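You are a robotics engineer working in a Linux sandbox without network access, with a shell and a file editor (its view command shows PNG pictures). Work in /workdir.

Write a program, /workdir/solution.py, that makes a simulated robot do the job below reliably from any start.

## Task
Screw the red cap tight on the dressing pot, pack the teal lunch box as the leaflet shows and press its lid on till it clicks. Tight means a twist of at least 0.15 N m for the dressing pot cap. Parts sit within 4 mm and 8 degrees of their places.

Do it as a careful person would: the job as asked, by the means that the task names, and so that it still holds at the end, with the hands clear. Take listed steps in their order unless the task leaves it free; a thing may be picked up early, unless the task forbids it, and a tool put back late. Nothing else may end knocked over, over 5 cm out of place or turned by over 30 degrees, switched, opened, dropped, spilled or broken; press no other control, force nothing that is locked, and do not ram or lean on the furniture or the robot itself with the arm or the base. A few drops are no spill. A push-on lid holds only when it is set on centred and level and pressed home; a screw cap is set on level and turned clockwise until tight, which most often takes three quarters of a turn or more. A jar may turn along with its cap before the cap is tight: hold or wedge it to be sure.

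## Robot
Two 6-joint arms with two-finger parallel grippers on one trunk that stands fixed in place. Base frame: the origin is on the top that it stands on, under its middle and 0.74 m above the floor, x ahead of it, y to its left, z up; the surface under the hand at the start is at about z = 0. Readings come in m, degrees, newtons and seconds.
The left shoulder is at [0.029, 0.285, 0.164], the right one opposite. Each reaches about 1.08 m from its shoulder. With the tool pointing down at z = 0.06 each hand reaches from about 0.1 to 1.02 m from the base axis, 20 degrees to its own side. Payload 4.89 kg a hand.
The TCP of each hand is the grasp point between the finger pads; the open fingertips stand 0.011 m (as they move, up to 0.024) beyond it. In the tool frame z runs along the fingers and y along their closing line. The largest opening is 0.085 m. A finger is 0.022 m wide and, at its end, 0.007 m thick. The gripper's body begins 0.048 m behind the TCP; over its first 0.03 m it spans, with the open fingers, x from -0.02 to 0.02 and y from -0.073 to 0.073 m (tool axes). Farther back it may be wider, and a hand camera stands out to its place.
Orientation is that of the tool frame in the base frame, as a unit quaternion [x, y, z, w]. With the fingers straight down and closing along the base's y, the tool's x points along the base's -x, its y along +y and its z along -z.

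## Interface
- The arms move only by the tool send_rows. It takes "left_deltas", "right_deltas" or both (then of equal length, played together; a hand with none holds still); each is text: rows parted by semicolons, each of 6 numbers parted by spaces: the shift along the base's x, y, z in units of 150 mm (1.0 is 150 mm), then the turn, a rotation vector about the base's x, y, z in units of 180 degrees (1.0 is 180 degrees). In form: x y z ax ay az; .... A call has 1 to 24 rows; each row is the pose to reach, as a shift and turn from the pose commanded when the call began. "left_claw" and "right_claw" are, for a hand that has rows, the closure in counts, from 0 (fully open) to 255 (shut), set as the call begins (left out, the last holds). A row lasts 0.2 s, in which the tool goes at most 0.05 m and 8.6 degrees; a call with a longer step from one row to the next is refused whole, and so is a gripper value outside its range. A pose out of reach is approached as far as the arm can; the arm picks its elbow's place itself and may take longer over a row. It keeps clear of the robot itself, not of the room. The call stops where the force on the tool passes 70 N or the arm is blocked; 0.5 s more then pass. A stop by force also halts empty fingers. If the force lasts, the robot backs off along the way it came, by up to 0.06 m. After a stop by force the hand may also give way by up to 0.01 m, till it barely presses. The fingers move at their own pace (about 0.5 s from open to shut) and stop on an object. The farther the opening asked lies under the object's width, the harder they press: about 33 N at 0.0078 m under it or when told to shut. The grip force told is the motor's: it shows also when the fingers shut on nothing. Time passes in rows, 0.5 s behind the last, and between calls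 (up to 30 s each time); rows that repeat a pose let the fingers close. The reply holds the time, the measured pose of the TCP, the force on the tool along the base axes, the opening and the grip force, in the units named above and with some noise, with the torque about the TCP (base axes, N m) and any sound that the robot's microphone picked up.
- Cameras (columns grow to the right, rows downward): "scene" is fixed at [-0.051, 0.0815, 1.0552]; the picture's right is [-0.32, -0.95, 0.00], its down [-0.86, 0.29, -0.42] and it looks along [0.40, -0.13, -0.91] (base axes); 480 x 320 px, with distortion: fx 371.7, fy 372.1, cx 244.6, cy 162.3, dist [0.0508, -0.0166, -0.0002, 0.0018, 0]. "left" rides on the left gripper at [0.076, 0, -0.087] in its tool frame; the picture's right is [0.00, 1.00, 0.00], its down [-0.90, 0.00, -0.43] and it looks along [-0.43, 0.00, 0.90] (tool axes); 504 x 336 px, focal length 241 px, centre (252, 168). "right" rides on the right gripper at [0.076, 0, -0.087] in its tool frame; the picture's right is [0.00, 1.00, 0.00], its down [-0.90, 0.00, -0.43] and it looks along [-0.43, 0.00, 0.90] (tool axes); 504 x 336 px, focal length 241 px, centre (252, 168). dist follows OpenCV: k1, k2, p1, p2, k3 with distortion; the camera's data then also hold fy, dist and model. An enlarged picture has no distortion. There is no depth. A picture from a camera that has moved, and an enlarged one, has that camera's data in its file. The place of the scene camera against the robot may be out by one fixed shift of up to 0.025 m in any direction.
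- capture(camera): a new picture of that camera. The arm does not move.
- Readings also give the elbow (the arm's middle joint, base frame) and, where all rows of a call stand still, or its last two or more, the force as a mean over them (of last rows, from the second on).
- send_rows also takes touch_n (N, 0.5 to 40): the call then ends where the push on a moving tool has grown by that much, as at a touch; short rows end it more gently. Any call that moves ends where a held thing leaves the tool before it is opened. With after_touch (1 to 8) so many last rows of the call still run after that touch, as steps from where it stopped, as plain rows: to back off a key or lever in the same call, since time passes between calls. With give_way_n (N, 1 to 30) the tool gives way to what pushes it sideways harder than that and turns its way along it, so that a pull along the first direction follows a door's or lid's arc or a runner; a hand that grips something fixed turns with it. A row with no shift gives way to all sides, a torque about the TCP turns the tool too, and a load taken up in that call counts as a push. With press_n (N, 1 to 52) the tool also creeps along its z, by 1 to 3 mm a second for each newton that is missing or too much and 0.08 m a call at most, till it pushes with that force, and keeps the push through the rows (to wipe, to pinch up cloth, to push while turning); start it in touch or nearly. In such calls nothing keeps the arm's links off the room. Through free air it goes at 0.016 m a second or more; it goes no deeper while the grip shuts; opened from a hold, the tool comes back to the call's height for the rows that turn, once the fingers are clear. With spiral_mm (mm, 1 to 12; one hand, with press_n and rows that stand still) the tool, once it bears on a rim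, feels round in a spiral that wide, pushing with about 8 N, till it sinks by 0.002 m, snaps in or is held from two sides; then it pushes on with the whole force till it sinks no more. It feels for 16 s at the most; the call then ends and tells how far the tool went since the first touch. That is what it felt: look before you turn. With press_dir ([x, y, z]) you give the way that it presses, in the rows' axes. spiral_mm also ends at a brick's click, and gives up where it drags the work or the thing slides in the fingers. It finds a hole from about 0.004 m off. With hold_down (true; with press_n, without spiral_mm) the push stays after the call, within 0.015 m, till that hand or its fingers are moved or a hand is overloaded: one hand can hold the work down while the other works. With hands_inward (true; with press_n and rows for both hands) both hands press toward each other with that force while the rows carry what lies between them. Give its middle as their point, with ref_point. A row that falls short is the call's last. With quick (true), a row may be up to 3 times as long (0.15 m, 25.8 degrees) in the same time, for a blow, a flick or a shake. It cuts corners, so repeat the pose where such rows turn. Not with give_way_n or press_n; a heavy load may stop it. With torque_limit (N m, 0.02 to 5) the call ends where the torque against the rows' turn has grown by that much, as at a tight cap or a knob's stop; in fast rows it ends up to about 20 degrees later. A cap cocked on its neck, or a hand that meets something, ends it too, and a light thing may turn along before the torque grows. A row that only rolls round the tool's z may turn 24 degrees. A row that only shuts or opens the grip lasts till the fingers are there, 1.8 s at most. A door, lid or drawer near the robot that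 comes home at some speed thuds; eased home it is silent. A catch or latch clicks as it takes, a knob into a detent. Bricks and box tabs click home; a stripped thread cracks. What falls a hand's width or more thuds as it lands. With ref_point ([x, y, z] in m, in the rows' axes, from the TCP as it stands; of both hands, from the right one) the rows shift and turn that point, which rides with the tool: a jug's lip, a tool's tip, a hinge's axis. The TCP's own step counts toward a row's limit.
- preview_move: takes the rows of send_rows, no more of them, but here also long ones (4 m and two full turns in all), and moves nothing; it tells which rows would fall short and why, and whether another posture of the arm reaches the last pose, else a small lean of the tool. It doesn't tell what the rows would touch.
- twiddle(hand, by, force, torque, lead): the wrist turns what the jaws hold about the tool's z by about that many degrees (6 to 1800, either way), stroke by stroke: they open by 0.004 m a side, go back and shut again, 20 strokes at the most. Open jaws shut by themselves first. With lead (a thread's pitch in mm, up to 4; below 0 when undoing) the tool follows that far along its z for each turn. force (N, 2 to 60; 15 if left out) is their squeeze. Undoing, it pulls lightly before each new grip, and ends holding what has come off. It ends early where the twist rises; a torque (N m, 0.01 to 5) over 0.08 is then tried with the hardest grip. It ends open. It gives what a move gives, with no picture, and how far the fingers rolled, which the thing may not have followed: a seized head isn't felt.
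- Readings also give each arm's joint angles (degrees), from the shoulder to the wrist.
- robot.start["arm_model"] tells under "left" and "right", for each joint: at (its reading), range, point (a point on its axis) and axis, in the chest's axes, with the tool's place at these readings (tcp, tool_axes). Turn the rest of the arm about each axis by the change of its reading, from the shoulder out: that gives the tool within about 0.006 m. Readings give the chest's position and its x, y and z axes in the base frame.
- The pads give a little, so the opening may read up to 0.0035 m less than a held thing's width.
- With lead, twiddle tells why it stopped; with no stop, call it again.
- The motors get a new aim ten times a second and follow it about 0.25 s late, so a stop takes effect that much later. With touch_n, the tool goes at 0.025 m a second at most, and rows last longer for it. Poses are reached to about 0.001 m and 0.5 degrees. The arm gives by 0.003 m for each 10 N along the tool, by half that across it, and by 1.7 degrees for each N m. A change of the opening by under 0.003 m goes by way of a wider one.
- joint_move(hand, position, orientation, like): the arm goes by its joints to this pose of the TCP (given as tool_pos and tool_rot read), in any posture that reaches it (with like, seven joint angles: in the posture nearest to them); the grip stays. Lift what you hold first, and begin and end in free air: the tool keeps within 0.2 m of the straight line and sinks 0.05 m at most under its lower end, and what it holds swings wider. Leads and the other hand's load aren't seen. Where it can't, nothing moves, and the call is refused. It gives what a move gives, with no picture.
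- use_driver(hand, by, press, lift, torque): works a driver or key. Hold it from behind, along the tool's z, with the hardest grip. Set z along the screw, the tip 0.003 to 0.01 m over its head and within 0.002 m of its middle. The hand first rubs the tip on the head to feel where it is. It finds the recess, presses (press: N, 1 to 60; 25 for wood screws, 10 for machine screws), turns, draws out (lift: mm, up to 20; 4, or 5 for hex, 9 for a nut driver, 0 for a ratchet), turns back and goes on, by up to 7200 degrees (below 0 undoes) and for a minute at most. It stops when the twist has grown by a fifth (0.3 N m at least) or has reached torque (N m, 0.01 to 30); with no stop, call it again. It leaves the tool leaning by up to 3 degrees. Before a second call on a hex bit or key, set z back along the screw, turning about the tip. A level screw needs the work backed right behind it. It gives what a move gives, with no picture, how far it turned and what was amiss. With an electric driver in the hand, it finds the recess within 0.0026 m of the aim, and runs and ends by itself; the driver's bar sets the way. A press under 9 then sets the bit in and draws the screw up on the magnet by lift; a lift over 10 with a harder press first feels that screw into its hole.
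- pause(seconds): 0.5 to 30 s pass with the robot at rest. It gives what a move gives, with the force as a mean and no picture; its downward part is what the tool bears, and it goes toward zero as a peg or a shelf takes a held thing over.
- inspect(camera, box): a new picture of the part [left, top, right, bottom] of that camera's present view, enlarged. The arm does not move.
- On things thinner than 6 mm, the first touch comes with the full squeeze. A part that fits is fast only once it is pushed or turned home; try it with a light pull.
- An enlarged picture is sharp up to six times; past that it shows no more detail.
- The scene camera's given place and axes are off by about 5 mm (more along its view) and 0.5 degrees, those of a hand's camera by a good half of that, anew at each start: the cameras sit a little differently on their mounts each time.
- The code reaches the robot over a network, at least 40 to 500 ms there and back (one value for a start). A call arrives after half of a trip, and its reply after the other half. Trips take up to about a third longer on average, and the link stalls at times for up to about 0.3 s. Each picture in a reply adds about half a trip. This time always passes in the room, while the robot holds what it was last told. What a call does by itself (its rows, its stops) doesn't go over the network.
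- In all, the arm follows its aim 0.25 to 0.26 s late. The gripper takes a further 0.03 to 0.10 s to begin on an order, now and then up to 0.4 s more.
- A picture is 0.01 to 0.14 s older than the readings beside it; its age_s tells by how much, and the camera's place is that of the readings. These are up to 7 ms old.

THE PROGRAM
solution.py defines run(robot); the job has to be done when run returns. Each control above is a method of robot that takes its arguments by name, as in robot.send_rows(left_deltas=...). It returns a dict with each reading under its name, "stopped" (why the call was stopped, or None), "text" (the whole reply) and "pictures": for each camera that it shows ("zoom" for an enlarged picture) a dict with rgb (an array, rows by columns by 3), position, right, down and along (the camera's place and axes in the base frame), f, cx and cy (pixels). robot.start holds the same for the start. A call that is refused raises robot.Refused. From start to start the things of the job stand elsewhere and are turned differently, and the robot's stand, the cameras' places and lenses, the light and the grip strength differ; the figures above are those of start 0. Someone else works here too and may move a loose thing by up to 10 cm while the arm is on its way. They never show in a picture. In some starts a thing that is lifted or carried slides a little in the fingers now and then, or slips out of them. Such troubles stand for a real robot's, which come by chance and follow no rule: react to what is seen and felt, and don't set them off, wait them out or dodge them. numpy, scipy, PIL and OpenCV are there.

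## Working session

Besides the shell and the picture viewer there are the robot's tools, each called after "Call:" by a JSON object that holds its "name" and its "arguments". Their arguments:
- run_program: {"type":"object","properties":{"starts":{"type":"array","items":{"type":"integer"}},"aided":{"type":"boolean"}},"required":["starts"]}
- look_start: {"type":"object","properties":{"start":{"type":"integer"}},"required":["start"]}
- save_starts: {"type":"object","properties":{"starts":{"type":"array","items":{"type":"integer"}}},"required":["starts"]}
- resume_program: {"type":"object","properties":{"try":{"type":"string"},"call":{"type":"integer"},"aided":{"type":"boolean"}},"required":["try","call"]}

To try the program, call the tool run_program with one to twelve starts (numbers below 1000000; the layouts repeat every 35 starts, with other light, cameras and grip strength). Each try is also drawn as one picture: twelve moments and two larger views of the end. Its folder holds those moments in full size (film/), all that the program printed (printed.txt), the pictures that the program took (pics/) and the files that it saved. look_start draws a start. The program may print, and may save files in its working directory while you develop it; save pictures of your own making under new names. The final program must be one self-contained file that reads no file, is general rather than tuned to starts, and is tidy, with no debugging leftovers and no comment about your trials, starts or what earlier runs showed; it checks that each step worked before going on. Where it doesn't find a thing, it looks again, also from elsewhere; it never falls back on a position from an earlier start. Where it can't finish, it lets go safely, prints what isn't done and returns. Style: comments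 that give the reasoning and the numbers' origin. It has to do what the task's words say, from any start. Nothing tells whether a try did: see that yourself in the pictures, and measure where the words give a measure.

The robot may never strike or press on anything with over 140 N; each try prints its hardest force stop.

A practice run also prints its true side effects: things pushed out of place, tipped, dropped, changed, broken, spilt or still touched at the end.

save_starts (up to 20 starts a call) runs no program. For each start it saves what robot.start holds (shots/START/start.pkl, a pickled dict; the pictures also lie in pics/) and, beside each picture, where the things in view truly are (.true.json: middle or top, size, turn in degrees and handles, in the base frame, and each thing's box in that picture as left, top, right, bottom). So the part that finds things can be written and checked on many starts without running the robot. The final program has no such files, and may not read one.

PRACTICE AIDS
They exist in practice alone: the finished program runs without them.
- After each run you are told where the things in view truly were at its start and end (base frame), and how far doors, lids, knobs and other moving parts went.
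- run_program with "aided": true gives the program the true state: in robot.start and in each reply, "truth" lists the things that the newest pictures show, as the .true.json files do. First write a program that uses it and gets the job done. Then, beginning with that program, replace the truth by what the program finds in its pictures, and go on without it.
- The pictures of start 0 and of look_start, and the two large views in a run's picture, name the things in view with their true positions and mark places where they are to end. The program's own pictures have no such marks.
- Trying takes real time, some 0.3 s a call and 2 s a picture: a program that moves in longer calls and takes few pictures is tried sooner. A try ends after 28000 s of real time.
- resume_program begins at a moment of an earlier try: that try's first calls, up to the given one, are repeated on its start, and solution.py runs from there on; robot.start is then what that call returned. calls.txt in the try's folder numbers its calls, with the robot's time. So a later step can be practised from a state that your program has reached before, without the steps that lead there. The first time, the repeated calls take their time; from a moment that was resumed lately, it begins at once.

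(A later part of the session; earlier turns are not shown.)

```bash
cd /workdir; cat src/90_job.py
```

```text
# ---------------------------------------------------------------------------------------------
# Packing the box

FINGER_PLAY = 0.005     # how far the fingers open to let go in the box


def lowest_clear(table, tool, opening):
    """The cells have no room for the fingers.  This is the tool's pose raised till they clear the
    walls and what is packed; the part slides the rest of the way."""
    tools = np.array([shift(Z * rise) @ tool for rise in np.arange(0, 0.04, 0.001)])
    loose = table.poses.keys() - table.packed - {BOX}
    clear = table.thing_gap(place_balls(tools, gripper_balls(opening + FINGER_PLAY)), loose, 0) > 0.0012
    return tools[np.argmax(clear) if clear.any() else -1]


def goal_in_box(hand, part, grasp):
    """The best pose at which the hand can let a part into its place: (cost, pose), or None."""
    table = hand.cell.table
    place = table.poses[BOX] @ shift(PLACES[part])
    tools = [place @ turn(Z * yaw) @ grasp for yaw in range(0, 360, 360 // (part.turns or 4))]
    goals = np.array([lowest_clear(table, tool, part.pinches[0].width) for tool in tools]) @ inverse(grasp)
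    return choose_goal(hand, grasp, goals, 600 * goals[:, 2, 3] + hand.cell.whim(len(goals)))


def leans_for(part):
    """The lid is pressed on along the tool; the other parts may be held aslant, to reach further."""
    return (0,) if part is LID else (0, -15, 15, -30, 30)


def fetch_for_box(cell, part):
    """Take a part by a grasp with which it can go to its place.  Returns the hand, and the
    part's place in the box's frame."""
    plan = fetch(cell, part, lambda plan: goal_in_box(plan.hand, part, plan.grasp), leans_for(part))
    return plan.hand, shift(PLACES[part]) @ turn(Z * yaw_of(inverse(cell.table.poses[BOX]) @ plan.goal))


def can_be_filled(cell, box):
    """Whether all that is still to be packed could be brought to the box, if it stood at a pose."""
    table, before = cell.table, cell.table.poses[BOX]
    table.note(BOX, box)
    possible = all(any(goal_in_box(hand, part, pinch_pose(part.pinches[0], 0, lean) @ turn(Z * back))
                       for lean in leans_for(part) for back in ((0, 180) if part.turns == 1 else (0,))
                       for hand in cell.hands.values())
                   for part in PLACES.keys() - table.packed)
    table.note(BOX, before)
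    return possible


def draw_box(cell, move):
    """Slide the box over the table by one of its walls.  Returns whether a hand could get at one."""
    table, opening = cell.table, 0.014
    walls = [turn(Z * yaw) @ shift(Y * (BOX.size[0 if yaw % 180 else 1] - WALL) / 2) for yaw in range(0, 360, 90)]
    grasps = [side @ pinch_pose(Pinch(WALL, BOX.size[2] - 0.012), slide) @ turn(Z * back)
              for slide in (0, -0.035, 0.035) for side in walls for back in (0, 180)]
    for hand, grasp in itertools.product(cell.hands.values(), grasps):
        tools = np.array([table.poses[BOX] @ grasp, move @ table.poses[BOX] @ grasp])
        tools = np.concatenate([tools, above(tools, opening)])
        if hand.air(tools, opening)[0].min() > 0.002 and hand.air(tools[:1], opening, floor=0)[1] > 0.002:
            hand.set_opening(opening)
            hand.go(tools[2], then=tools)
            hand.settle(tools[2])
            if hand.feel(tools[0]):
                raise Trouble('the fingers met something on their way to the box')
            hand.grasp(WALL)
            hand.feel(tools[1], 12)
            hand.set_opening(opening)
            hand.withdraw()
            return True
    return False


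def bring_box_within_reach(cell):
    """Right before the mast there is no room for a hand.  Draw the box out, no further than needed."""
    table, box = cell.table, cell.table.poses[BOX]
    if can_be_filled(cell, box):
        return
    for distance, bearing in itertools.product((0.03, 0.045, 0.07), (0, 40, -40, 80, -80)):
        move = shift(apply(turn(Z * bearing), X * distance))
        free = table.thing_gap(place_balls((move @ box)[None], BOX.balls), (BOX, *table.packed), -1) > 0.004
        if free and can_be_filled(cell, shift(-X * 0.005) @ move @ box) and draw_box(cell, move):
            cell.locate(BOX)
            return


def sight_box(hand):
    """The box's pose from right above it, or None if it does not seem to be where it was."""
    box = hand.cell.table.poses[BOX]
    view = hand.picture(BOX.around(box))
    # Its height is left a little free: that takes up what is left of the camera's error.
    spread = spreads(0.003, 0.003, 0.0015, 0.002, 0.002, 2)
    fit = confirm(BOX, [view], box, spread)
    # From so near its ends hardly show, so try whether it fits better when pushed lengthwise.
    for slide in np.arange(-0.102, 0.11, 0.012):
        pushed = confirm(BOX, [view], box @ shift(X * slide), spread)
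        if pushed.share > fit.share and pushed.hits > fit.hits + 2 and gap(pushed.pose, fit.pose)[0] > 0.006:
            return None
    return shift(Z * (box - fit.pose)[2, 3]) @ fit.pose if fit.share > 0.5 else None


def put_in(cell, part):
    """Fetch a part and let it into its cell."""
    table, just_found = cell.table, False
    hand, place = fetch_for_box(cell, part)
    for _ in range(5):
        hand.go(hand.raised(table.poses[BOX] @ place @ inverse(hand.load_pose)))
        measure_load(hand)
        if (box := sight_box(hand)) is not None:
            table.note(BOX, box)
        elif not just_found:
            before = table.poses[BOX]
            just_found = gap(cell.locate(BOX), before)[0] < 0.003
            continue
        if not part.turns:
            hand.load_pose = squared(hand.load_pose)
        seated = table.poses[BOX] @ place @ inverse(hand.load_pose)
        tool = lowest_clear(table, seated, hand.opening)
        # The touch is felt for from 6 mm above where the part, or the fingers, could meet the rim.
        hand.settle(shift(Z * max(CLUTTER - PLACES[part][2], (tool - seated)[2, 3] - 0.002) + Z * 0.006) @ seated)
        if not hand.feel(tool) and part in FLAT_PARTS:      # these hang free till they drop
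            hand.settle(tool)
        if hand.pose[2, 3] < tool[2, 3] + 0.004:
            release(hand, FINGER_PLAY)
            table.poses[part] = table.poses[BOX] @ place
            return
        hand.withdraw()
        just_found = False
    raise Trouble(f'the {part.name} does not go into its cell')


def lies_low(cell, part):
    """Feel whether a part lies on its seat; caught on a kerb or a stop, its middle is 4 mm higher."""
    hand, height = touch_top(cell, part, [apply(cell.table.place_of(part), Z * part.size[2])])
    hand.withdraw()
    return -0.003 < height < 0.002


def coax(cell, part):
    """Draw a part that is caught in its cell to its place, under a light press of the fingertips:
    by its middle or, if it lies askew, by the end that is further off.  A small circle at the
    end takes up the error of measuring."""
    pose, place = cell.table.poses[part], cell.table.place_of(part)
    handles = [Z * part.size[2] + X * part.size[0] * share for share in (0, -0.3, 0.3)]
    offsets = (apply(place, handles) - apply(pose, handles)) * [1, 1, 0]
    k = np.argmax(np.linalg.norm(offsets, axis=1) + [0.002, 0, 0])
    hand, _ = touch_top(cell, part, [apply(pose, handles[k]), apply(place, handles[k])])
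    there = shift(offsets[k]) @ turned_about(shift(hand.pose[:3, 3]), hand.pose, yaw_of(inverse(pose) @ place))
    circle = [shift(apply(turn(Z * angle), X * 0.002)) @ there for angle in range(0, 361, 45)]
    hand.send([blend(hand.pose, there, share) for share in np.linspace(0, 1, 13)] + circle + [there], press_n=4)
    hand.ease(4)
    hand.withdraw()


def misfit(table, part, pose):
    """How far a part is from its place in the box: (distance, angle)."""
    place = table.place_of(part, pose)
    offset = apply(pose, part.middle) - apply(place, part.middle)
    if part is not FORK:        # only the fork can sink below its place; of the others, that is misread
        offset[2] = max(offset[2], 0)
    return np.linalg.norm(offset), gap(pose, place)[1]


def sits_right(table, part, pose):
    """Within 4 mm and 8 degrees is asked; the rest is left for the error of measuring."""
    distance, angle = misfit(table, part, pose)
    return distance < 0.0034 and angle < 6


def seen_in_place(cell, fit):
    """Whether a look into the box, or failing that a closer one, shows a part in its place."""
    return (fit.share > 0.5 and sits_right(cell.table, fit.part, fit.pose)
            or sits_right(cell.table, fit.part, cell.locate(fit.part)))


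def is_packed(cell, part):
    """The ice brick shows badly in the box's shade, but lies low only between its kerbs."""
    fit, = cell.look_into_box([part])
    return (part is ICE or seen_in_place(cell, fit)) and (part not in FLAT_PARTS or lies_low(cell, part))


def pack(cell, part):
    """Get a part into its place, from the table or from where it is caught in the box."""
    table = cell.table
    table.packed.discard(part)
    if cell.setbacks:
        cell.locate(BOX)
    bring_box_within_reach(cell)
    pose = cell.locate(part)
    distance, angle = misfit(table, part, pose)
    if not table.over_box(pose) or angle > 45 or tilt_of(pose) > 20 or distance > 0.008 and find_grasps(cell, part):
        put_in(cell, part)
    elif cell.setbacks > 1 or not sits_right(table, part, pose):
        coax(cell, part)
    if not is_packed(cell, part):
        raise Trouble(f'the {part.name} does not sit in its place')
    table.packed.add(part)


def check_packing(cell):
    """A last look at what lies on top, before the lid hides it."""
    if cell.setbacks:
        cell.locate(BOX)
    for fit in cell.look_into_box(CONTENTS[1:]):
        if not seen_in_place(cell, fit):
            pack(cell, fit.part)


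def seat_lid(hand, seated):
    """Lower the lid over the box's rim.  Centred, it first bears 2 mm above its seat; on the rim
    10 mm, and 5 mm if only one side has gone down."""
    for _ in range(6):
        hand.settle(shift(Z * 0.013) @ seated)
        if not hand.feel(shift(-Z * 0.01) @ seated):
            raise Trouble('the box is not under the lid')
        # A touch on the rim tells the height better than the camera did.
        centred = max(seated[2, 3] + 0.0032, min(hand.pose[2, 3] - 0.0065, seated[2, 3] + 0.005))
        if hand.pose[2, 3] > centred:
            hand.send([hand.pose] * 4, press_n=10, spiral_mm=4)
        if hand.pose[2, 3] < centred:
            return
        seated = shift((hand.pose - seated)[:3, 3] * [1, 1, 0]) @ seated
    raise Trouble('the lid does not go over the rim')


def press_lid_on(cell):
    """Set the lid on by its handle, and press till the click is heard."""
    table = cell.table
    if cell.setbacks:       # if it lies on the box, it comes off again: it may have disturbed the parts
        cell.locate(LID)
        arrange(cell, LID, lambda: not table.over_box(table.poses[LID], 0.06)
                or apply(table.poses[LID], LID.corners)[:, 2].max() < CLUTTER)
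        check_packing(cell)
        bring_box_within_reach(cell)
    cell.locate(LID)
    hand, place = fetch_for_box(cell, LID)
    hand.go(hand.raised(table.poses[BOX] @ place @ inverse(hand.load_pose)))
    measure_load(hand)
    cell.sounds.clear()
    seat_lid(hand, table.poses[BOX] @ place @ inverse(hand.load_pose))
    # It snaps at about 20 N.  The push goes well past that, so that it is home all round.
    for force in (15, 25, 35, 45):
        hand.send([hand.pose] * 6, press_n=force)
        clicked = any('snap' in sound or 'click' in sound for sound in cell.sounds)
        if clicked and force >= 35:
            break
    hand.ease(force)
    if not clicked:
        raise Trouble('the lid does not click')
    table.packed.add(LID)
    release(hand, LETTING_GO)


def close_box(cell):
    """Put the lid on, and see that it sits square."""
    if LID not in cell.table.packed:
        press_lid_on(cell)
    fit, = cell.look_into_box([LID])
    if fit.share < 0.5 or not sits_right(cell.table, LID, fit.pose):
        raise Trouble('the lid has clicked, but is not seen to sit square on the box')


# ---------------------------------------------------------------------------------------------
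# The job

def recover(cell):
    """Get the hands empty and up out of the clutter."""
    for hand in cell.hands.values():
        if not hand.load:
            if hand.read('grip_force') > 3:
                hand.set_opening(hand.opening + 0.012)
            hand.withdraw()
    for hand in cell.hands.values():
        if hand.load:
            set_aside(cell, hand)


def lower_loads(cell):
    """The last resort, if no free place can be reached: lower what is held till it touches, and let go."""
    for hand in cell.hands.values():
        if hand.load:
            with suppress(Trouble):
                hand.feel(shift(-Z * hand.pose[2, 3]) @ hand.pose)
                release(hand, LETTING_GO)


def persist(cell, step, *arguments):
    """Try a step till it works, each time from a new look.  Returns whether it did."""
    for cell.setbacks in range(12):
        try:
            recover(cell)
            if cell.setbacks % 3 == 2:
                cell.survey()
            step(cell, *arguments)
            return True
        except Trouble as trouble:
            print(f'Setback: {trouble}.')
        except (ArithmeticError, LookupError, ValueError, cv2.error, cell.robot.Refused) as error:
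            print(f'Setback: a measurement could not be used ({error!r}).')
    return False


def run(robot):
    cell = Cell(robot)
    steps = [('find the parts', Cell.explore), ('screw the cap tight', cap_pot)]
    steps += [(f'pack the {part.name}', pack, part) for part in CONTENTS]
    steps += [('check the packing', check_packing), ('press the lid on', close_box)]
    while steps and persist(cell, *steps[0][1:]):
        steps.pop(0)
    if not persist(cell, recover):
        lower_loads(cell)
    print('Not done: ' + ', '.join(step[0] for step in steps) + '.' if steps else 'The lunch box is packed and shut.')
```

```bash
cd /workdir; cat off.py; cat src/60_search.py; grep -n -i "fork" runs/040_start232/log.txt | cut -c1-200 | head -70
```

```text
import glob,pickle,sys,time
exec(''.join(open(f).read() for f in sorted(glob.glob('/workdir/src/*.py'))))
from mont import mont
np.set_printoptions(linewidth=250,suppress=True)
NAMES={'teal lunch box':BOX,'ice brick':ICE,'salad tub':SALAD,'chickpea tub':CHICKPEAS,'dressing pot':POT,'lunch fork':FORK,'dressing pot cap':CAP,'lunch box lid':LID}
TN={v:k for k,v in NAMES.items()}; TN[CAPPED_POT]='dressing pot'
BYNAME={p.name:p for p in list(NAMES.values())+[CAPPED_POT,LEAFLET,*BOARDS]}
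class Fake: pass
def setpose(c,side,T,op):
    c.reading[side+'_tool_pos']=T[:3,3]; c.reading[side+'_tool_rot']=Rotation.from_matrix(T[:3,:3]).as_quat(); c.reading[side+'_opening']=op
def load(f):
    d=pickle.load(open(f,'rb')); c=Fake(); c.reading={}; c.table=Table(); c.hands={s:Hand(c,s) for s in('left','right')}
    for l in d['log']:
        h=c.hands[l['hand']]; setpose(c,h.side,l['pose'],l['opening']); setpose(c,h.other.side,l['other'],l.get('other_opening',0.085)); l['view']=View(h,l['pic'])
        if 'mount' in l: h.mount=l['mount']
    return c,d['log'],d.get('truth')
def views(run,tag=None,part=None,ids=None):
    d=pickle.load(open(f'/workdir/runs/{run}/views.pkl' if '/' not in run else run+'/views.pkl','rb')); H={}
    for s,m in d['mounts'].items(): H[s]=Fake(); H[s].mount=m
    out=[]
    for r in d['views']:
        if (ids and r['id']+1 not in ids) or (tag and r['tag']!=tag) or (part and r['part']!=part.name): continue
        v=View.__new__(View); v.__dict__.update(r); v.hand=H[r['side']]; v.things={BYNAME[k]:t for k,t in r['things'].items()}
        v.raw=cv2.imdecode(r['png'],1); v.rgb=cv2.GaussianBlur(v.raw.astype(np.float32),(0,0),0.6)*r['gains']; v.rgb=v.rgb.clip(0,255*r['gains'].min()); out.append(v)
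    return out
def tpose(t):
    p=NAMES[t['name']]; T=shift(t['centre'])@turn(Z*t['yaw'])
    if t['tilt']>60: T=T@turn(X*90)
    return T@shift(-p.middle)
def img(v): return np.clip(v.rgb[:,:,::-1],0,255).astype(np.uint8).copy()
def draw(v,part,pose,reach=0.0012,up=1):
    im=img(v)
    if up>1: im=cv2.resize(im,None,fx=up,fy=up,interpolation=cv2.INTER_CUBIC)
    def dot(p,c): cv2.circle(im,(int(((p[0]+.5)*up-.5)*16),int(((p[1]+.5)*up-.5)*16)),14,c,-1,cv2.LINE_AA,4)
    al=[p for _,p,_ in outline_points(v,part,pose)]+[np.linspace(a,b,2+int(np.linalg.norm(b-a)/0.006)) for a,b in part.ridges]
    P=apply(pose,np.vstack(al))
    for p,s in zip(v.project(P).clip(-1e3,2e3),v.shows(P)&~v.crosses(v.things.keys()-{part},P)): dot(p,(255,0,255) if s else (255,255,255))
    pts,pl,_=find_edges(v,part,pose,reach)
    if len(pts):
        m=(pl*apply(inverse(v.camera),apply(pose,pts))).sum(1)
        for p,e in zip(v.project(apply(pose,pts)),m): dot(p,(0,0,0) if abs(e)<max(1,0.0008/v.pixel_size(pose[:3,3])) else (0,0,255))
    return im
STARTS=(0,1,2,4,6,7,8,11,13,15,17,20)
def recal(V):
    """recompute the mounts from the last calibration views"""
    out={}
    for side in('right','left'):
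        W=[v for v in V if v.tag=='calibrate' and v.side==side][-5:]; W=W[1:]; h=W[0].hand; t=W[-1].truth['teal lunch box']
        h.mount=np.eye(4); f=Fit(BOX,W,tpose(t),ON_THE_TABLE,hand=h); out[side]=(f,W,h)
    return out
# ---------------------------------------------------------------------------------------------
# Finding things

GOOD_FIT = 0.55     # a true fit finds 0.6 to 1 of the edges in sight, a false one under half
FAINTEST = 0.12     # the least score for spotting: bare table gives about 0, the pale salad tub 0.17 or more
STILL_THERE = 0.45  # in one close picture, glare or shade can spoil a whole side of a part
LOOSE_PARTS = (LID, ICE, SALAD, FORK, CHICKPEAS, POT, CAP)


class Cell:
    """The robot, and what it knows of its table."""

    def __init__(self, robot):
        self.robot, self.reading = robot, robot.start
        self.table = Table()
        self.hands = {side: Hand(self, side) for side in MIRROR}
        self.sounds = []
        self.cap_is_tight = False
        self.setbacks = 0
        self.dice = np.random.default_rng(0)

    def whim(self, count=None):
        """Noise for the costs of choices.  It grows with each setback, so that a step is not
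        tried in the same way again."""
        return self.dice.normal(0, 1e-6 + 2.0 * min(self.setbacks, 3), count)

    def look_at(self, point, distance, wish, skip=(), hands=None):
        """Bring an empty hand's camera to a distance from a point, and return that hand.
        wish gives the cost of a tool pose and its direction from the point."""
        hands = hands or [hand for hand in self.hands.values() if not hand.load]
        for farther in (0, 0.07, 0.14):
            options = [(hand.effort(pose) + 60 * np.linalg.norm(point - hand.foot) + wish(pose, direction)
                        + self.whim(), hand, pose)
                       for hand in hands for pose, direction in zip(*hand.viewpoints(point, distance + farther, skip))]
            for _, hand, pose in sorted(options, key=lambda option: option[0])[:5]:
                with suppress(NoWay):
                    hand.look_from(pose, point)
                    return hand
        raise Trouble('no camera can get a view of the place')

    def explore(self):
        """Map the table, calibrate the cameras on the box and measure every part."""
        # The hands begin over the leaflet, whose top is 0.27 m high.
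        for hand in self.hands.values():
            hand.follow([shift(Z * max(0, 0.36 - hand.pose[2, 3])) @ hand.pose])
        views = []
        for point, yaw, lean in (([0.32, -0.24, 0.38], 0, 22), ([0.30, -0.30, 0.33], 100, 5)):
            for side, hand in self.hands.items():
                hand.go(pointing_down(point * MIRROR[side] + Z * 0.02 * self.setbacks, yaw * MIRROR[side][1], lean))
            views += [hand.picture() for hand in self.hands.values()]

        def note(part, pose):
            for known in [self.table.poses] + [view.things for view in views if part not in BOARDS]:
                known[part] = pose

        note(LEAFLET, spot(LEAFLET, views, ([0.5, 0], [0.1, 0.25]), np.arange(-6, 7, 2))[0][1] @ turn(Y * LEAFLET_LEAN))
        for board, side in zip(BOARDS, ('right', 'left')):
            note(board, spot(board, views, ([0.33, -0.3 * MIRROR[side][1]], [0.2, 0.25]), np.arange(-15, 16, 3))[0][1]
                 @ shift(-Z * board.base))
        for part in LOOSE_PARTS + (BOX,):
            note(part, spot(part, views)[0][1])
        for hand in self.hands.values():
            self.calibrate(hand)
        for part in LOOSE_PARTS:
            self.locate(part)

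    def calibrate(self, hand):
        """Find how the hand's camera sits, from pictures of the box that differ in yaw, distance
        and slant: the box stands flat on the table, and must come out the same in all of them."""
        box, views = self.table.poses[BOX], []
        for distance, slant in ((0.34, 0), (0.26, 0), (0.30, 28), (0.28, 0)):
            def wish(pose, direction):
                return (2 * abs(angle_between(direction, Z) - slant)
                        + sum(0.6 * max(0, 75 - gap(view.stated, pose @ CAMERA)[1]) for view in views))

            self.look_at(apply(box, Z * BOX.size[2]), distance, wish, (BOX,), [hand])
            if not views:
                box = spot(BOX, [hand.picture()], (box[:2, 3], [0.13, 0.13]))[0][1]
            views.append(hand.picture(BOX.around(box, 0.012)))
        fits = []
        for yaw in (0, 180):        # only the long divider tells the box's two ends apart
            hand.mount = np.eye(4)
            fits.append((Fit(BOX, views, box @ turn(Z * yaw), ON_THE_TABLE, hand=hand), hand.mount))
        fit, hand.mount = max(fits, key=lambda pair: pair[0].share)
        if fit.share < 0.65 or fit.shares.min() < 0.45:
            hand.mount = np.eye(4)
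            raise Trouble('the pictures of the box do not agree')
        self.table.poses[BOX] = fit.pose

    def overview(self):
        """New pictures that cover the whole table."""
        def wish(_, direction):
            return 0.5 * angle_between(direction, Z) + 6 * self.dice.normal()

        middle = self.table.landmark[1]
        return [self.look_at(np.array([x, y, 0]), 0.42, wish).picture()
                for x, y in ((0.35, middle - 0.35), (0.1, -0.2), (0.35, middle), (0.1, 0.2), (0.35, middle + 0.35))]

    def examine(self, part, point):
        """Measure a part near a point from two sides.  Returns the fit, or None if it is not there."""
        views, points = [], []

        def wish(_, direction):     # steep enough to see rims, and far enough apart to tell the height
            cost = 0.4 * abs(angle_between(direction, Z) - 22)
            for view in views:
                apart = direction - unit(view.camera[:3, 3] - point)
                if part in FLAT_PARTS:      # their long edges tell it only from views that lie apart crosswise
                    apart = np.cross(apart, pose[:3, 0])
                cost += 2 * max(0, 32 - np.degrees(np.linalg.norm(apart)))
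            return cost

        for reach in (0.13, 0.05):      # someone may have moved it by 0.1 m
            hand = self.look_at(point, 0.18 + 0.8 * part.radius, wish, (part,))
            wide = hand.picture()
            rises = (0, 0.04) if part is not BOX and self.table.over_box(shift(point)) else (0,)
            score, pose = max((spot(part, [wide], (point[:2], [reach, reach]), rise=rise)[0] for rise in rises),
                              key=lambda found: found[0])
            if score < FAINTEST:
                return None
            point = apply(pose, Z * part.pattern_height)
            if part.sides:
                point = blot_middle(wide, part, point)
                pose[:2, 3] = point[:2]
            views.append(hand.picture(part.around(pose, 0.008)))
            points.append(point)
        middle = meeting_point(views, points) + part.middle - Z * part.pattern_height
        last = self.table.poses.get(part, pose)
        likely = [shift(middle - apply(last, part.middle)) @ last]
        if part in PLACES and self.table.over_box(pose):    # in its cell only its top shows, so it seems too high
            likely.append(self.table.place_of(part, pose))
        fit = best_fit(part, views, middle, yaw_of(pose), likely)
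        return None if lacks_a_piece(fit, views) else fit

    def locate(self, part):
        """Measure where a part lies now: near where it was last seen, or else anywhere on the table."""
        for search in range(3):
            if search == 0 and part in self.table.poses:
                leads = [self.table.poses[part]]
            else:
                leads = [pose for score, pose in spot(part, self.overview()) if score > FAINTEST]
            for pose in leads:
                for _ in range(2):
                    point = apply(pose, part.middle)
                    fit = self.examine(part, np.append(point[:2], min(point[2], CLUTTER)))
                    if fit is None:
                        break
                    if (fit.share > GOOD_FIT and fit.shares.min() > 0.4 and fit.doubt[:3].max() < 0.003
                            and lowest(part, fit.pose) > -0.008):
                        return self.table.note(part, fit.pose)
                    pose = fit.pose if fit.share > 0.3 else pose
        raise Trouble(f'the {part.name} is nowhere to be seen')

    def survey(self):
        """Measure all loose parts anew: one that has been moved may be what is in the way."""
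        for part in [part for part in self.table.poses if part.pinches and part not in self.table.packed]:
            with suppress(Trouble):
                self.locate(part)

    def look_into_box(self, parts):
        """Measure the box and parts that should sit in it.  Returns the fit of each."""
        box, views = self.table.poses[BOX], []
        point = apply(box, np.mean([PLACES[part] + part.middle for part in parts], 0))

        def wish(_, direction):
            return (abs(angle_between(direction, Z) - 13)
                    + sum(2 * max(0, 22 - angle_between(direction, view.camera[:3, 3] - point)) for view in views))

        for _ in range(2):
            views.append(self.look_at(point, 0.27, wish, (BOX, *PLACES)).picture(BOX.around(box)))
        if LID not in parts:
            fit = Fit(BOX, views, box, ON_THE_TABLE)
            if fit.share < GOOD_FIT:
                raise Trouble('the box is not where it was')
            self.table.note(BOX, fit.pose)
        # The height of the flat parts does not show well; it is felt for instead.
        return [confirm(part, views, self.table.place_of(part), ON_THE_TABLE / 3 if part in FLAT_PARTS else IN_THE_BOX)
                for part in parts]


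6:[ 53 p 30 t76] examine fork at [332. 250.  20.] err [-0.2  0.1 -0. ] tilt 0.0/0 dyaw -0.1 sh [0.99 0.83] n [191 144] doubt 0.3
14:[ 96 p 58 t129] examine fork at [332. 250.  20.] err [-0.2  0.2 -0. ] tilt 0.0/0 dyaw -0.0 sh [0.84 0.99] n [147 173] doubt 0.3
46:[238 p100 t368] examine fork at [332. 250.  20.] err [-0.1  0.5 -0. ] tilt 0.0/0 dyaw -0.0 sh [0.89 0.96] n [140 161] doubt 0.4
64:[318 p133 t480] examine fork at [332. 250.  20.] err [-0.3  0.2 -0. ] tilt 0.0/0 dyaw -0.1 sh [0.9  0.84] n [181 188] doubt 0.3
84:[402 p171 t596] examine fork at [332. 250.  20.] err [-0.   0.2 -0. ] tilt 0.0/0 dyaw -0.0 sh [0.85 0.98] n [188 173] doubt 0.3
99:[468 p200 t677] examine fork at [332. 250.  20.] err [-0.   0.2 -0. ] tilt 0.0/0 dyaw -0.2 sh [0.9  0.72] n [139 174] doubt 0.3
113:[519 p225 t753] examine fork at [332. 250.  20.] err [-0.1  0.2 -0. ] tilt 0.0/0 dyaw -0.1 sh [0.96 0.92] n [144 146] doubt 0.4
115:[531 p233 t766] examine fork at [332. 250.  20.] err [-0.2  0.4 -0. ] tilt 0.0/0 dyaw -0.0 sh [0.76 0.99] n [146 173] doubt 0.3
116:[531 p233 t766] pick fork right cost 25.4 lean 0 open 0.026 tool yaw 90 goal [0.167 0.024 0.068]
117:[543 p234 t788] feel False off [-1.4  0.2  0.5] [ 0.2 -0.2 -0.4] last fit fork at [332. 250.  20.] err [-0.2  0.  -0. ] tilt 0.0/0 dyaw 0.0 sh [0.98] n [135] doubt 0.5
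119:[548 p235 t797] in hand fork at [169.  24.  94.] err [-0.2  0.6 -0. ] tilt 0.3/1 dyaw 0.2 moved [ 0.   0.2 -0.3] [-0.   0.1  0.2] sh [0.68] [105]
122:[550 p236 t802] PRINT Setback: the fork slipped out of the fingers.
124:[564 p244 t817] examine fork at [ 332. -112.   17.] err [-3.   4.7  7.1] tilt 54.7/90 dyaw -0.8 sh [0.35 0.58] n [124 163] doubt 1.0
125:[570 p248 t825] examine fork at [ 334. -116.    9.] err [-0.8  1.2 -1.2] tilt 30.2/90 dyaw -3.2 sh [0.28 0.5 ] n [175 174] doubt 0.4
127:[586 p257 t846] examine fork at [ 334. -120.   12.] err [-0.7 -2.8  2. ] tilt 7.2/90 dyaw 4.8 sh [0.23 0.65] n [185 184] doubt 0.3
128:[592 p261 t854] examine fork at [ 336. -112.    4.] err [ 0.6  5.1 -6. ] tilt 0.0/90 dyaw -3.1 sh [0.23 0.51] n [127 162] doubt 0.6
129:[599 p265 t863] examine fork at [ 335. -115.    5.] err [ 0.3  2.  -4.6] tilt 54.7/90 dyaw -0.8 sh [0.89 0.39] n [150 116] doubt 0.6
130:[605 p269 t871] examine fork at [ 333. -116.    8.] err [-1.7  1.5 -1.5] tilt 30.0/90 dyaw -3.0 sh [0.26 0.52] n [175 129] doubt 0.5
131:[611 p273 t879] examine fork at [ 329. -121.   18.] err [-6.1 -4.4  7.6] tilt 30.3/90 dyaw 2.9 sh [0.22 0.71] n [ 91 172] doubt 0.8
132:[617 p277 t885] examine fork at [ 336. -112.    1.] err [ 0.6  4.8 -9. ] tilt 30.7/90 dyaw -1.6 sh [0.93 0.32] n [171 112] doubt 0.6
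134:[633 p286 t908] examine fork at [ 335. -114.    5.] err [ 0.1  3.3 -5.3] tilt 30.3/90 dyaw -1.7 sh [0.56 0.29] n [172 146] doubt 0.5
135:[639 p290 t914] examine fork at [ 333. -114.    7.] err [-1.6  2.7 -3.1] tilt 30.1/90 dyaw -1.5 sh [0.31 0.54] n [107 126] doubt 1.0
136:[645 p294 t921] examine fork at [ 335. -114.    7.] err [-0.2  2.6 -3.2] tilt 2.6/90 dyaw -4.1 sh [0.41 0.26] n [170 117] doubt 0.8
137:[651 p298 t928] examine fork at [ 335. -115.    7.] err [ 0.2  2.4 -2.7] tilt 2.8/90 dyaw -3.8 sh [0.25 0.39] n [115 168] doubt 0.7
138:[658 p302 t940] examine fork at [ 332. -119.    8.] err [-2.5 -1.6 -1.9] tilt 6.4/90 dyaw 177.9 sh [0.38 0.43] n [164 137] doubt 0.7
139:[666 p306 t951] examine fork at [ 334. -118.   10.] err [-1.4 -0.9  0.3] tilt 3.9/90 dyaw 179.0 sh [0.46 0.45] n [134 139] doubt 0.8
140:[666 p306 t951] PRINT Setback: the fork is nowhere to be seen.
142:[680 p314 t969] examine fork at [ 335. -113.    3.] err [ 0.1  4.1 -7. ] tilt 30.5/90 dyaw -1.5 sh [0.94 0.31] n [173 127] doubt 0.6
143:[686 p318 t976] examine fork at [ 334. -115.    8.] err [-1.1  1.8 -1.7] tilt 0.3/90 dyaw -3.7 sh [0.23 0.38] n [150 131] doubt 0.6
145:[703 p327 t1003] examine fork at [ 336. -115.   13.] err [0.6 2.1 3. ] tilt 30.6/90 dyaw -2.9 sh [0.2  0.88] n [181 128] doubt 0.5
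146:[709 p331 t1010] examine fork at [ 334. -114.   11.] err [-0.6  3.1  0.8] tilt 2.8/90 dyaw -176.0 sh [0.36 0.36] n [144 135] doubt 0.6
147:[715 p335 t1019] examine fork at [ 334. -120.   13.] err [-0.5 -2.9  2.6] tilt 7.2/90 dyaw 5.1 sh [0.42 0.19] n [179 130] doubt 0.8
148:[721 p339 t1027] examine fork at [ 333. -120.    6.] err [-1.9 -2.8 -3.6] tilt 3.0/90 dyaw 3.1 sh [0.27 0.37] n [130 171] doubt 0.7
149:[728 p343 t1037] examine fork at [ 334. -118.   10.] err [-0.8 -1.3  0.3] tilt 3.3/90 dyaw 179.0 sh [0.37 0.48] n [169 159] doubt 0.5
150:[734 p347 t1045] examine fork at [ 334. -115.    8.] err [-0.6  2.4 -2.5] tilt 7.0/90 dyaw -176.9 sh [0.46 0.27] n [155 174] doubt 0.6
152:[750 p356 t1070] examine fork at [ 335. -113.    5.] err [ 0.3  3.6 -5.3] tilt 29.6/90 dyaw -2.0 sh [0.29 0.78] n [124 161] doubt 0.6
153:[756 p360 t1077] examine fork at [ 335. -116.   10.] err [-0.1  1.3 -0.1] tilt 3.4/90 dyaw -178.3 sh [0.48 0.39] n [159 141] doubt 0.5
154:[762 p364 t1083] examine fork at [ 334. -120.    7.] err [-1.2 -2.5 -2.9] tilt 1.6/90 dyaw 5.0 sh [0.23 0.71] n [179 167] doubt 0.4
155:[768 p368 t1089] examine fork at [ 333. -120.    7.] err [-1.6 -2.5 -2.5] tilt 2.1/90 dyaw 4.8 sh [0.37 0.22] n [175 182] doubt 0.6
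156:[774 p372 t1096] examine fork at [ 333. -112.   14.] err [-1.7  4.8  4. ] tilt 29.9/90 dyaw -1.3 sh [0.36 0.52] n [149 161] doubt 0.7
157:[780 p376 t1104] examine fork at [ 335. -116.    9.] err [-0.2  1.4 -0.5] tilt 30.0/90 dyaw -3.2 sh [0.26 0.45] n [175 160] doubt 0.4
158:[780 p376 t1104] PRINT Setback: the fork is nowhere to be seen.
161:[793 p384 t1119] examine fork at [ 336. -112.    4.] err [ 0.8  4.9 -6. ] tilt 0.0/90 dyaw -3.0 sh [0.25 0.53] n [149 163] doubt 0.6
162:[799 p388 t1126] examine fork at [ 336. -112.    4.] err [ 0.6  4.6 -6. ] tilt 0.0/90 dyaw -3.2 sh [0.22 0.5 ] n [124 163] doubt 0.6
164:[815 p397 t1150] examine fork at [ 331. -119.   13.] err [-4.2 -1.6  3.3] tilt 30.3/90 dyaw 175.7 sh [0.21 0.41] n [185 164] doubt 0.5
165:[821 p401 t1157] examine fork at [ 335. -116.    9.] err [ 0.1  1.3 -0.5] tilt 2.5/90 dyaw -178.9 sh [0.44 0.34] n [160 119] doubt 0.6
166:[827 p405 t1164] examine fork at [ 332. -120.   17.] err [-3.  -3.   6.8] tilt 54.8/90 dyaw 2.3 sh [0.54 0.31] n [175 164] doubt 0.7
167:[833 p409 t1170] examine fork at [ 334. -113.    6.] err [-1.1  3.8 -4.1] tilt 2.4/90 dyaw -4.9 sh [0.22 0.67] n [171 165] doubt 0.6
168:[839 p413 t1177] examine fork at [ 336. -114.    6.] err [ 0.5  3.4 -4.5] tilt 2.6/90 dyaw -4.5 sh [0.72 0.24] n [165 123] doubt 0.5
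169:[845 p417 t1184] examine fork at [ 334. -116.    4.] err [-1.1  1.2 -6. ] tilt 0.0/90 dyaw 0.6 sh [0.35 0.36] n [123 169] doubt 0.7
171:[864 p426 t1219] examine fork at [ 332. -110.   17.] err [-3.1  6.6  7.1] tilt 29.8/90 dyaw -1.7 sh [0.34 0.68] n [113 163] doubt 1.0
172:[870 p430 t1225] examine fork at [ 334. -119.    8.] err [-1.1 -2.4 -2. ] tilt 1.5/90 dyaw 4.9 sh [0.25 0.62] n [176 167] doubt 0.5
173:[876 p434 t1233] examine fork at [ 333. -117.    9.] err [-1.9 -0.5 -1.4] tilt 30.4/90 dyaw 1.2 sh [0.65 0.41] n [168 142] doubt 0.5
174:[883 p438 t1244] examine fork at [ 335. -116.   10.] err [ 0.   1.3 -0. ] tilt 2.8/90 dyaw -178.9 sh [0.48 0.37] n [159 119] doubt 0.6
175:[890 p442 t1254] examine fork at [ 333. -114.   12.] err [-1.6  2.6  2. ] tilt 0.0/90 dyaw -178.1 sh [0.48 0.34] n [160 156] doubt 0.5
176:[896 p446 t1261] examine fork at [ 333. -119.   11.] err [-2.5 -2.3  1.1] tilt 30.2/90 dyaw 176.5 sh [0.29 0.31] n [168 138] doubt 0.6
178:[908 p454 t1274] examine fork at [ 334. -118.   13.] err [-0.9 -1.3  2.6] tilt 6.2/90 dyaw 175.8 sh [0.23 0.37] n [128 167] doubt 0.7
179:[914 p458 t1282] examine fork at [ 333. -118.   10.] err [-1.5 -1.1 -0.2] tilt 4.4/90 dyaw 178.7 sh [0.43 0.33] n [140 133] doubt 0.7
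181:[931 p467 t1307] examine fork at [ 335. -113.    5.] err [ 0.5  3.5 -4.6] tilt 9.1/90 dyaw -3.7 sh [0.89 0.18] n [171 122] doubt 0.6
182:[937 p471 t1313] examine fork at [ 333. -119.   12.] err [-1.7 -2.3  1.8] tilt 30.2/90 dyaw 0.2 sh [0.36 0.53] n [129 176] doubt 0.5
183:[943 p475 t1322] examine fork at [ 331. -119.   14.] err [-4.1 -1.9  3.6] tilt 55.0/90 dyaw -178.9 sh [0.35 0.56] n [ 97 172] doubt 0.9
184:[950 p479 t1332] examine fork at [ 334. -114.   11.] err [-1.3  2.9  1.5] tilt 29.9/90 dyaw -176.0 sh [0.27 0.27] n [172 177] doubt 0.5
185:[957 p483 t1342] examine fork at [ 330. -121.   16.] err [-5.4 -3.5  6. ] tilt 30.2/90 dyaw 2.5 sh [0.21 0.72] n [ 94 171] doubt 0.8
186:[963 p487 t1348] examine fork at [ 333. -121.   16.] err [-2.1 -4.2  6. ] tilt 30.4/90 dyaw 3.7 sh [0.22 0.81] n [131 166] doubt 0.7
188:[980 p496 t1377] examine fork at [ 333. -113.   12.] err [-1.7  3.5  2. ] tilt 0.0/90 dyaw -175.7 sh [0.3  0.33] n [178 166] doubt 0.4
189:[986 p500 t1384] examine fork at [ 335. -115.    6.] err [ 0.   1.9 -4.3] tilt 54.7/90 dyaw -0.5 sh [0.37 0.79] n [116 153] doubt 0.5
190:[992 p504 t1391] examine fork at [ 332. -115.    9.] err [-2.7  1.8 -1.1] tilt 30.2/90 dyaw -1.7 sh [0.44 0.41] n [152 168] doubt 0.7
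191:[998 p508 t1399] examine fork at [ 334. -116.    9.] err [-0.9  1.1 -1.2] tilt 30.2/90 dyaw -3.1 sh [0.27 0.51] n [176 174] doubt 0.5
192:[1004 p512 t1405] examine fork at [ 335. -112.    4.] err [ 0.1  4.5 -6. ] tilt 3.4/90 dyaw -5.9 sh [0.2  0.74] n [120 170] doubt 0.6
193:[1011 p516 t1416] examine fork at [ 336. -115.    6.] err [ 1.   2.5 -3.9] tilt 30.5/90 dyaw -1.3 sh [0.66 0.34] n [168 116] doubt 0.7
```

```bash
cd /workdir; cat src/45_table.py; cat dbg.py; cat e13.py
```

```text
# ---------------------------------------------------------------------------------------------
# What is known of the table

CLUTTER = 0.066     # no loose thing stands higher than the box; the hands travel above this
# The room as triangulated from pictures, with 0.02 m or more to spare: (low corner, high corner)
# from the table's landmark, of the window, the left wall with its knob, the shelf on the right,
# the side table behind the left arm, and the jug on it.
FURNITURE = np.array([([0.23, -2, -1], [2, 2, 2]), ([-2, 0.9, -1], [2, 2, 2]), ([0.01, -2, 0.66], [2, -0.68, 2]),
                      ([-2, 0.5, -1], [-0.645, 2, 0.15]), ([-2, 0.53, -1], [-0.69, 2, 0.35])])


class Table:
    """The poses of the things as last seen."""

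    def __init__(self):
        self.poses = {}
        self.packed = set()

    def place_of(self, part, pose=None):
        """A part's place in the box; of its look-alike turns, the one nearest to a pose (its own)."""
        place = self.poses[BOX] @ shift(PLACES[part])
        yaw = yaw_of(inverse(place) @ (self.poses[part] if pose is None else pose))
        return place @ turn(Z * (np.round(yaw * part.turns / 360) * 360 / part.turns if part.turns else yaw))

    def note(self, part, pose):
        """Take down a new pose, and return it.  The box takes its contents along; full, it looks
        much the same from both ends, and is taken not to have been turned round."""
        if part is BOX:
            pose = min(pose, pose @ turn(Z * 180), key=lambda option: gap(option, self.poses[BOX])[1])
            for inside in self.packed:
                self.poses[inside] = pose @ inverse(self.poses[BOX]) @ self.poses[inside]
        self.poses[part] = pose
        return pose

    def over_box(self, pose, margin=0.0):
        return (np.abs((inverse(self.poses[BOX]) @ pose)[:2, 3]) < BOX.size[:2] / 2 + margin).all()

    def let_fall(self, part):
        """Expect a part that was lost in the air on the table below, or on the box."""
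        pose = self.poses[part]
        self.poses[part] = shift(Z * (PLACES[LID][2] * self.over_box(pose, 0.05) - pose[2, 3])) @ pose

    @property
    def landmark(self):
        """Where the table's middle line passes the leaflet's foot.  The leaflet stands about on
        that line and the boards lie to its sides; in doubt, the side table counts as near."""
        if LEAFLET not in self.poses:       # before the first look, window and side table count as very near
            return np.array([0.46, -0.1, 0])
        offsets = {LEAFLET: 0, GREY_BOARD: -0.265, WHITE_BOARD: 0.25}
        sideways = min(self.poses[part][1, 3] - y for part, y in offsets.items())
        return np.array([self.poses[LEAFLET][0, 3], sideways, 0])

    def furniture_gap(self, balls):
        return np.min([block_gap(balls, shift((low + high) / 2), (high - low) / 2)
                       for low, high in FURNITURE + self.landmark], 0)

    def thing_gap(self, balls, skip=(), floor=CLUTTER):
        """For each pose, the least air between the balls and the things, or a floor at some height."""
        gaps = (balls[..., 2] - balls[..., 3]).min(-1) - floor
        for part, pose in self.poses.items():
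            if part not in skip and (floor < CLUTTER or apply(pose, part.corners)[:, 2].max() > CLUTTER + 0.002):
                for low, high in part.blocks:
                    gaps = np.minimum(gaps, block_gap(balls, pose @ shift((low + high) / 2), (high - low) / 2))
        return gaps

    def free_places(self, part, hand, rest, near):
        """Flat, free places where the part can rest in the given way and the hand has ample room:
        their poses, and a cost for each that grows as they get tight or far from a point."""
        x, y, _ = self.landmark
        spots = np.array(list(itertools.product(np.arange(0.1, x - 0.07, 0.02), y + np.arange(-0.5, 0.51, 0.02), [0])))
        # In this ring round its foot, and this far from the mast, the hand can take any yaw.
        reach = np.linalg.norm(spots - hand.foot, axis=1)
        spots = spots[(reach > 0.3) & (reach < 0.62) & (np.linalg.norm(spots, axis=1) > 0.22)]
        poses = np.array([turn(Z * yaw) @ part.resting(rest) for yaw in range(0, 360, 30)])[None].repeat(len(spots), 0)
        poses[..., :3, 3] += spots[:, None]
        poses = poses.reshape(-1, 4, 4)
        outline = place_balls(poses, np.insert(part.corners, 3, 0, axis=1))
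        # A place lies either well off the boards or well within the grey one.
        inside = np.abs(apply(inverse(self.poses[GREY_BOARD]), outline[..., :3])[..., :2])
        on_board = (inside < GREY_BOARD.size[:2] / 2 - 0.012).all((1, 2))
        poses[on_board, 2, 3] += BOARD_TOP
        balls = place_balls(poses, part.balls)
        flattened = balls * [1, 1, 0, 1]
        edge = np.min([block_gap(flattened, self.poses[board], board.size / 2) for board in BOARDS], 0)
        air = np.minimum(self.thing_gap(balls, (part, *BOARDS), -1),
                         block_gap(flattened, self.poses[BOX], BOX.size / 2))
        good = (air > 0.012) & (on_board | (edge > 0.014))
        costs = (100 * (0.06 - air).clip(0) + 12 * np.linalg.norm(poses[:, :3, 3] - near, axis=1)
                 + hand.cell.whim(len(poses)) / 3)
        return poses[good], costs[good]




# ---- development harness (never part of the final file)
import time as _time, pickle as _pickle, traceback as _tb
np.set_printoptions(linewidth=200,suppress=True)
_N={BOX:'teal lunch box',ICE:'ice brick',SALAD:'salad tub',CHICKPEAS:'chickpea tub',POT:'dressing pot',FORK:'lunch fork',CAP:'dressing pot cap',LID:'lunch box lid',CAPPED_POT:'dressing pot'}
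_T={}; _S={'calls':0,'pics':0,'cell':None}; _LOG=open('log.txt','w')
def log(*a):
    c=_S['cell']; print(f"[{_S['calls']:3d} p{_S['pics']:3d} t{c.reading['time']:.0f}]",*a,file=_LOG); _LOG.flush()
_print=print
def print(*a,**k):
    if 'file' not in k: log('PRINT',*a)
    _print(*a,**k)
class _Spy:
    def __init__(s,r): s.r=r; s.Refused=r.Refused; s.start=r.start
    def __getattr__(s,k):
        def f(**kw):
            r=getattr(s.r,k)(**kw); _S['calls']+=1; _S['pics']+=len(r.get('pictures') or {})
            for t in r.get('truth',[]): _T[t['name']]=t
            x=[l for l in r['text'].split('\n') if l.startswith('heard')]
            o={k:v for k,v in kw.items() if not k.endswith('deltas')}
            if k=='send_rows' and (x or r.get('stopped') and 'touch_n' not in o or {'press_n','torque_limit'}&set(o)):
                d='left' if 'left_deltas' in kw else 'right'
                log('    ',d[0],o,(np.array(r[d+'_tool_pos'])*1000).round(1),'j6',r[d+'_joint angles'][-1],'F',r[d+'_ft_force'],'T',r[d+'_wrist_torque'],r[d+'_opening'],(r.get('stopped') or '').replace('the force on the tool changed by as much as was asked; the commanded pose now lies','TOUCH')[11:90],x)
            return r
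        return f
def _err(part,pose):
    t=_T.get(_N.get(part))
    if not t: return f'{(apply(pose,part.middle)*1000).round(0)} tilt {tilt_of(pose):.1f} yaw {yaw_of(pose):.0f}'
    mid=apply(pose,POT.middle if part is CAPPED_POT else part.middle); per=360/part.turns if part.turns else 1e-9
    return f"at {(mid*1000).round(0)} err {((mid-t['centre'])*1000).round(1)} tilt {tilt_of(pose):.1f}/{t['tilt']} dyaw {(yaw_of(pose)-t['yaw']+per/2)%per-per/2:.1f}"
def _wrap(owner,name,after=None,before=None):
    g=globals(); f=getattr(owner,name) if owner else g[name]
    def w(*a,**k):
        if before: log(name,before(*a,**k))
        r=f(*a,**k)
        if after: log(name,after(r,*a,**k))
        return r
    setattr(owner,name,w) if owner else g.__setitem__(name,w)
_FI=Fit.__init__
def _fi(s,part,views,*a,**k):
    _FI(s,part,views,*a,**k); _S['fit']=s; _S.setdefault('fits',[]).append(s)
Fit.__init__=_fi
def _f(f): return 'none' if f is None else f"{f.part.name} {_err(f.part,f.pose)} sh {f.shares.round(2)} n {f.tried} doubt {f.doubt[:3].max()*1000:.1f}"
_wrap(Cell,'calibrate',lambda r,c,h:f"{h.side} {_err(BOX,c.table.poses[BOX])} {[round(float(f.share),2) for f in _S['fits'][-2:]]} mount {(h.mount[:3,3]*1000).round(1)} {turn_between(np.eye(4),h.mount).round(2)}")
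_wrap(Cell,'examine',lambda r,c,p,x:_f(r))
_wrap(Cell,'overview',before=lambda c:'')
_wrap(Cell,'look_into_box',lambda r,c,p:' | '.join(_f(f)+f' misfit {np.round(np.array(misfit(c.table,f.part,f.pose))*[1000,1],1)}' for f in r))
_wrap(None,'pick',lambda r,c,p:f"grip {p.hand.grip} {p.hand.read('grip_force')}",lambda c,p:f"{p.part.name} {p.hand.side} cost {p.cost:.1f} lean {180-tilt_of(p.grasp):.0f} open {p.opening:.3f} tool yaw {yaw_of(p.pose@p.grasp@turn(Y*180)):.0f} goal {None if p.goal is None else p.goal[:3,3].round(3)}")
_ml=measure_load
def measure_load(h,views=()):
    b=h.load_pose.copy(); _S['fits']=[]
    try: _ml(h,views)
    finally: log('in hand',h.load.name,_err(h.load,h.pose@h.load_pose),'moved',((apply(h.load_pose,h.load.middle)-apply(b,h.load.middle))*1000).round(1),turn_between(b,h.load_pose).round(1),'sh',[round(float(f.share),2) for f in _S['fits']],_S['fits'][0].tried)
_wrap(None,'sight_box',lambda r,h:'None' if r is None else _err(BOX,r))
_wrap(None,'coax',before=lambda c,p:f'{p.name} {_err(p,c.table.poses[p])} {(inverse(c.table.place_of(p))@c.table.poses[p])[:3,3].round(4)}')
_wrap(None,'touch_top',lambda r,c,p,*q:f"{r[0].side} lean {180-tilt_of(r[0].pose):.0f} high {1000*r[1]:.1f}")
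_wrap(None,'draw_clear',before=lambda c,p:p.name)
_wrap(None,'read_twist',lambda r,h:round(r,2))
_wrap(None,'release',before=lambda h,p:f'{h.load.name} {((inverse(h.cell.table.poses[BOX])@h.pose@h.load_pose)[:3,3]-PLACES.get(h.load,0)).round(4)*1000 if p<0.01 or h.load is LID else 0}')
_wrap(Hand,'feel',lambda r,h,g,f=4:f"{r} off {((h.pose[:3,3]-g[:3,3])*1000).round(1)} {turn_between(g,h.pose).round(1)}"+(f" last fit {_f(_S['fit'])}" if _S['fit'].part not in(h.load,BOX) and f==5 else ''))
_wrap(None,'plan_move',before=lambda c,p,n:p.name)
_wrap(None,'set_aside',before=lambda c,h:h.load.name)
_wrap(None,'bring_hands_together',lambda r,c,h:f'{h.pose[:3,3].round(3)} yaw {yaw_of(h.pose):.0f} lean {r}')
_wrap(None,'find_strokes',lambda r,c:{h.side:(int(s[0]),s[1]) for h,s in r.items()})
_fo=Hand.follow
def _follow(self,way,*a,**k):
    try: _fo(self,way,*a,**k)
    except NoWay as e:
        log('FELL',self.side,self.pose[:3,3].round(3),way[-1][:3,3].round(3),self.read('joint angles'),np.round(self.air(self.pose[None]),3).ravel(),ball_gap(self.balls(self.pose[None]),self.other.balls(self.other.pose[None])).round(3),[l for l in self.cell.reading['text'].split('\n') if not l.startswith(('left_','right_','chest'))]); raise
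Hand.follow=_follow
_CI=Cell.__init__
def _ci(s,r): _CI(s,r); _S['cell']=s
Cell.__init__=_ci
_run=run
def run(robot):
    t0=_time.time(); c0=_time.process_time()
    try: _run(_Spy(robot))
    except Exception:
        log(_tb.format_exc()); raise
    finally: _print(f"real {_time.time()-t0:.0f} cpu {_time.process_time()-c0:.0f} calls {_S['calls']} pics {_S['pics']}")
_VI=View.__init__; _VS=[]
def _vi(s,hand,picture=None):
    _VI(s,hand,picture)
    if picture is not None:
        import inspect as _i
        st=[f for f in _i.stack(0)[1:7] if f.function not in('w','picture','<listcomp>','_vi')]; L=st[0].frame.f_locals
        part=L.get('part') or (L.get('parts') or [None])[0]
        s.id=len(_VS); part=part or (L.get('fit') and L['fit'].part)
        _VS.append(dict(id=s.id,call=_S['calls'],tag=st[0].function,part=part.name if part else None,side=hand.side,png=cv2.imencode('.png',picture['rgb'])[1],gains=hand.gains,stated=s.stated,focal=s.focal,centre=s.centre,links=s.links.astype(np.float32),things={p.name:t.copy() for p,t in s.things.items()},truth={k:dict(v) for k,v in _T.items()},pose=hand.pose,opening=hand.opening,load=hand.load and hand.load.name))
View.__init__=_vi
_run2=run
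def run(robot):
    try: _run2(robot)
    finally: _pickle.dump(dict(views=_VS,mounts={s:h.mount for s,h in _S['cell'].hands.items()}),open('views.pkl','wb'))


# ---- experiment: stand parts on their heads, forget them, then pack them
def _flip(cell,part):
    poses=cell.table.poses
    for _ in range(4):
        pose=cell.locate(part)
        plan=None
        for rest in (Y*180,*part.sides):
            places={h:cell.table.free_places(part,h,rest,poses[BOX][:3,3]+cell.dice.normal(0,0.15,3)) for h in cell.hands.values()}
            plan=best_plan(find_grasps(cell,part),lambda p:choose_goal(p.hand,p.grasp,*places[p.hand],(part,p.width+LETTING_GO)))
            if plan: break
        if not plan: raise Trouble('no flip')
        pick(cell,plan); plan.hand.go(plan.hand.raised(plan.goal@plan.grasp)); measure_load(plan.hand); set_down(plan.hand,plan.goal)
        if rest[1]==180:
            log('FLIPPED',part.name,plan.goal[:3,3].round(3))
            far=0.2 if int(poses[BOX][0,3]*1e5)%2 else 0.06
            poses[part]=shift(plan.goal[:3,3]*[1,1,0]+unit(np.array([0.35,0,0])-plan.goal[:3,3]*[1,1,0])*far); return
    raise Trouble('no flip')
def _run(robot):
    cell=Cell(robot)
    for step in [(Cell.explore,),(cap_pot,),(_flip,CAPPED_POT),(pack,CAPPED_POT),(_flip,CHICKPEAS),(pack,CHICKPEAS)]:
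        for cell.setbacks in range(4):
            try: recover(cell); step[0](cell,*step[1:]); break
            except Trouble as t: print('Setback',t)
        else: print('GAVE UP',step[0].__name__)
```

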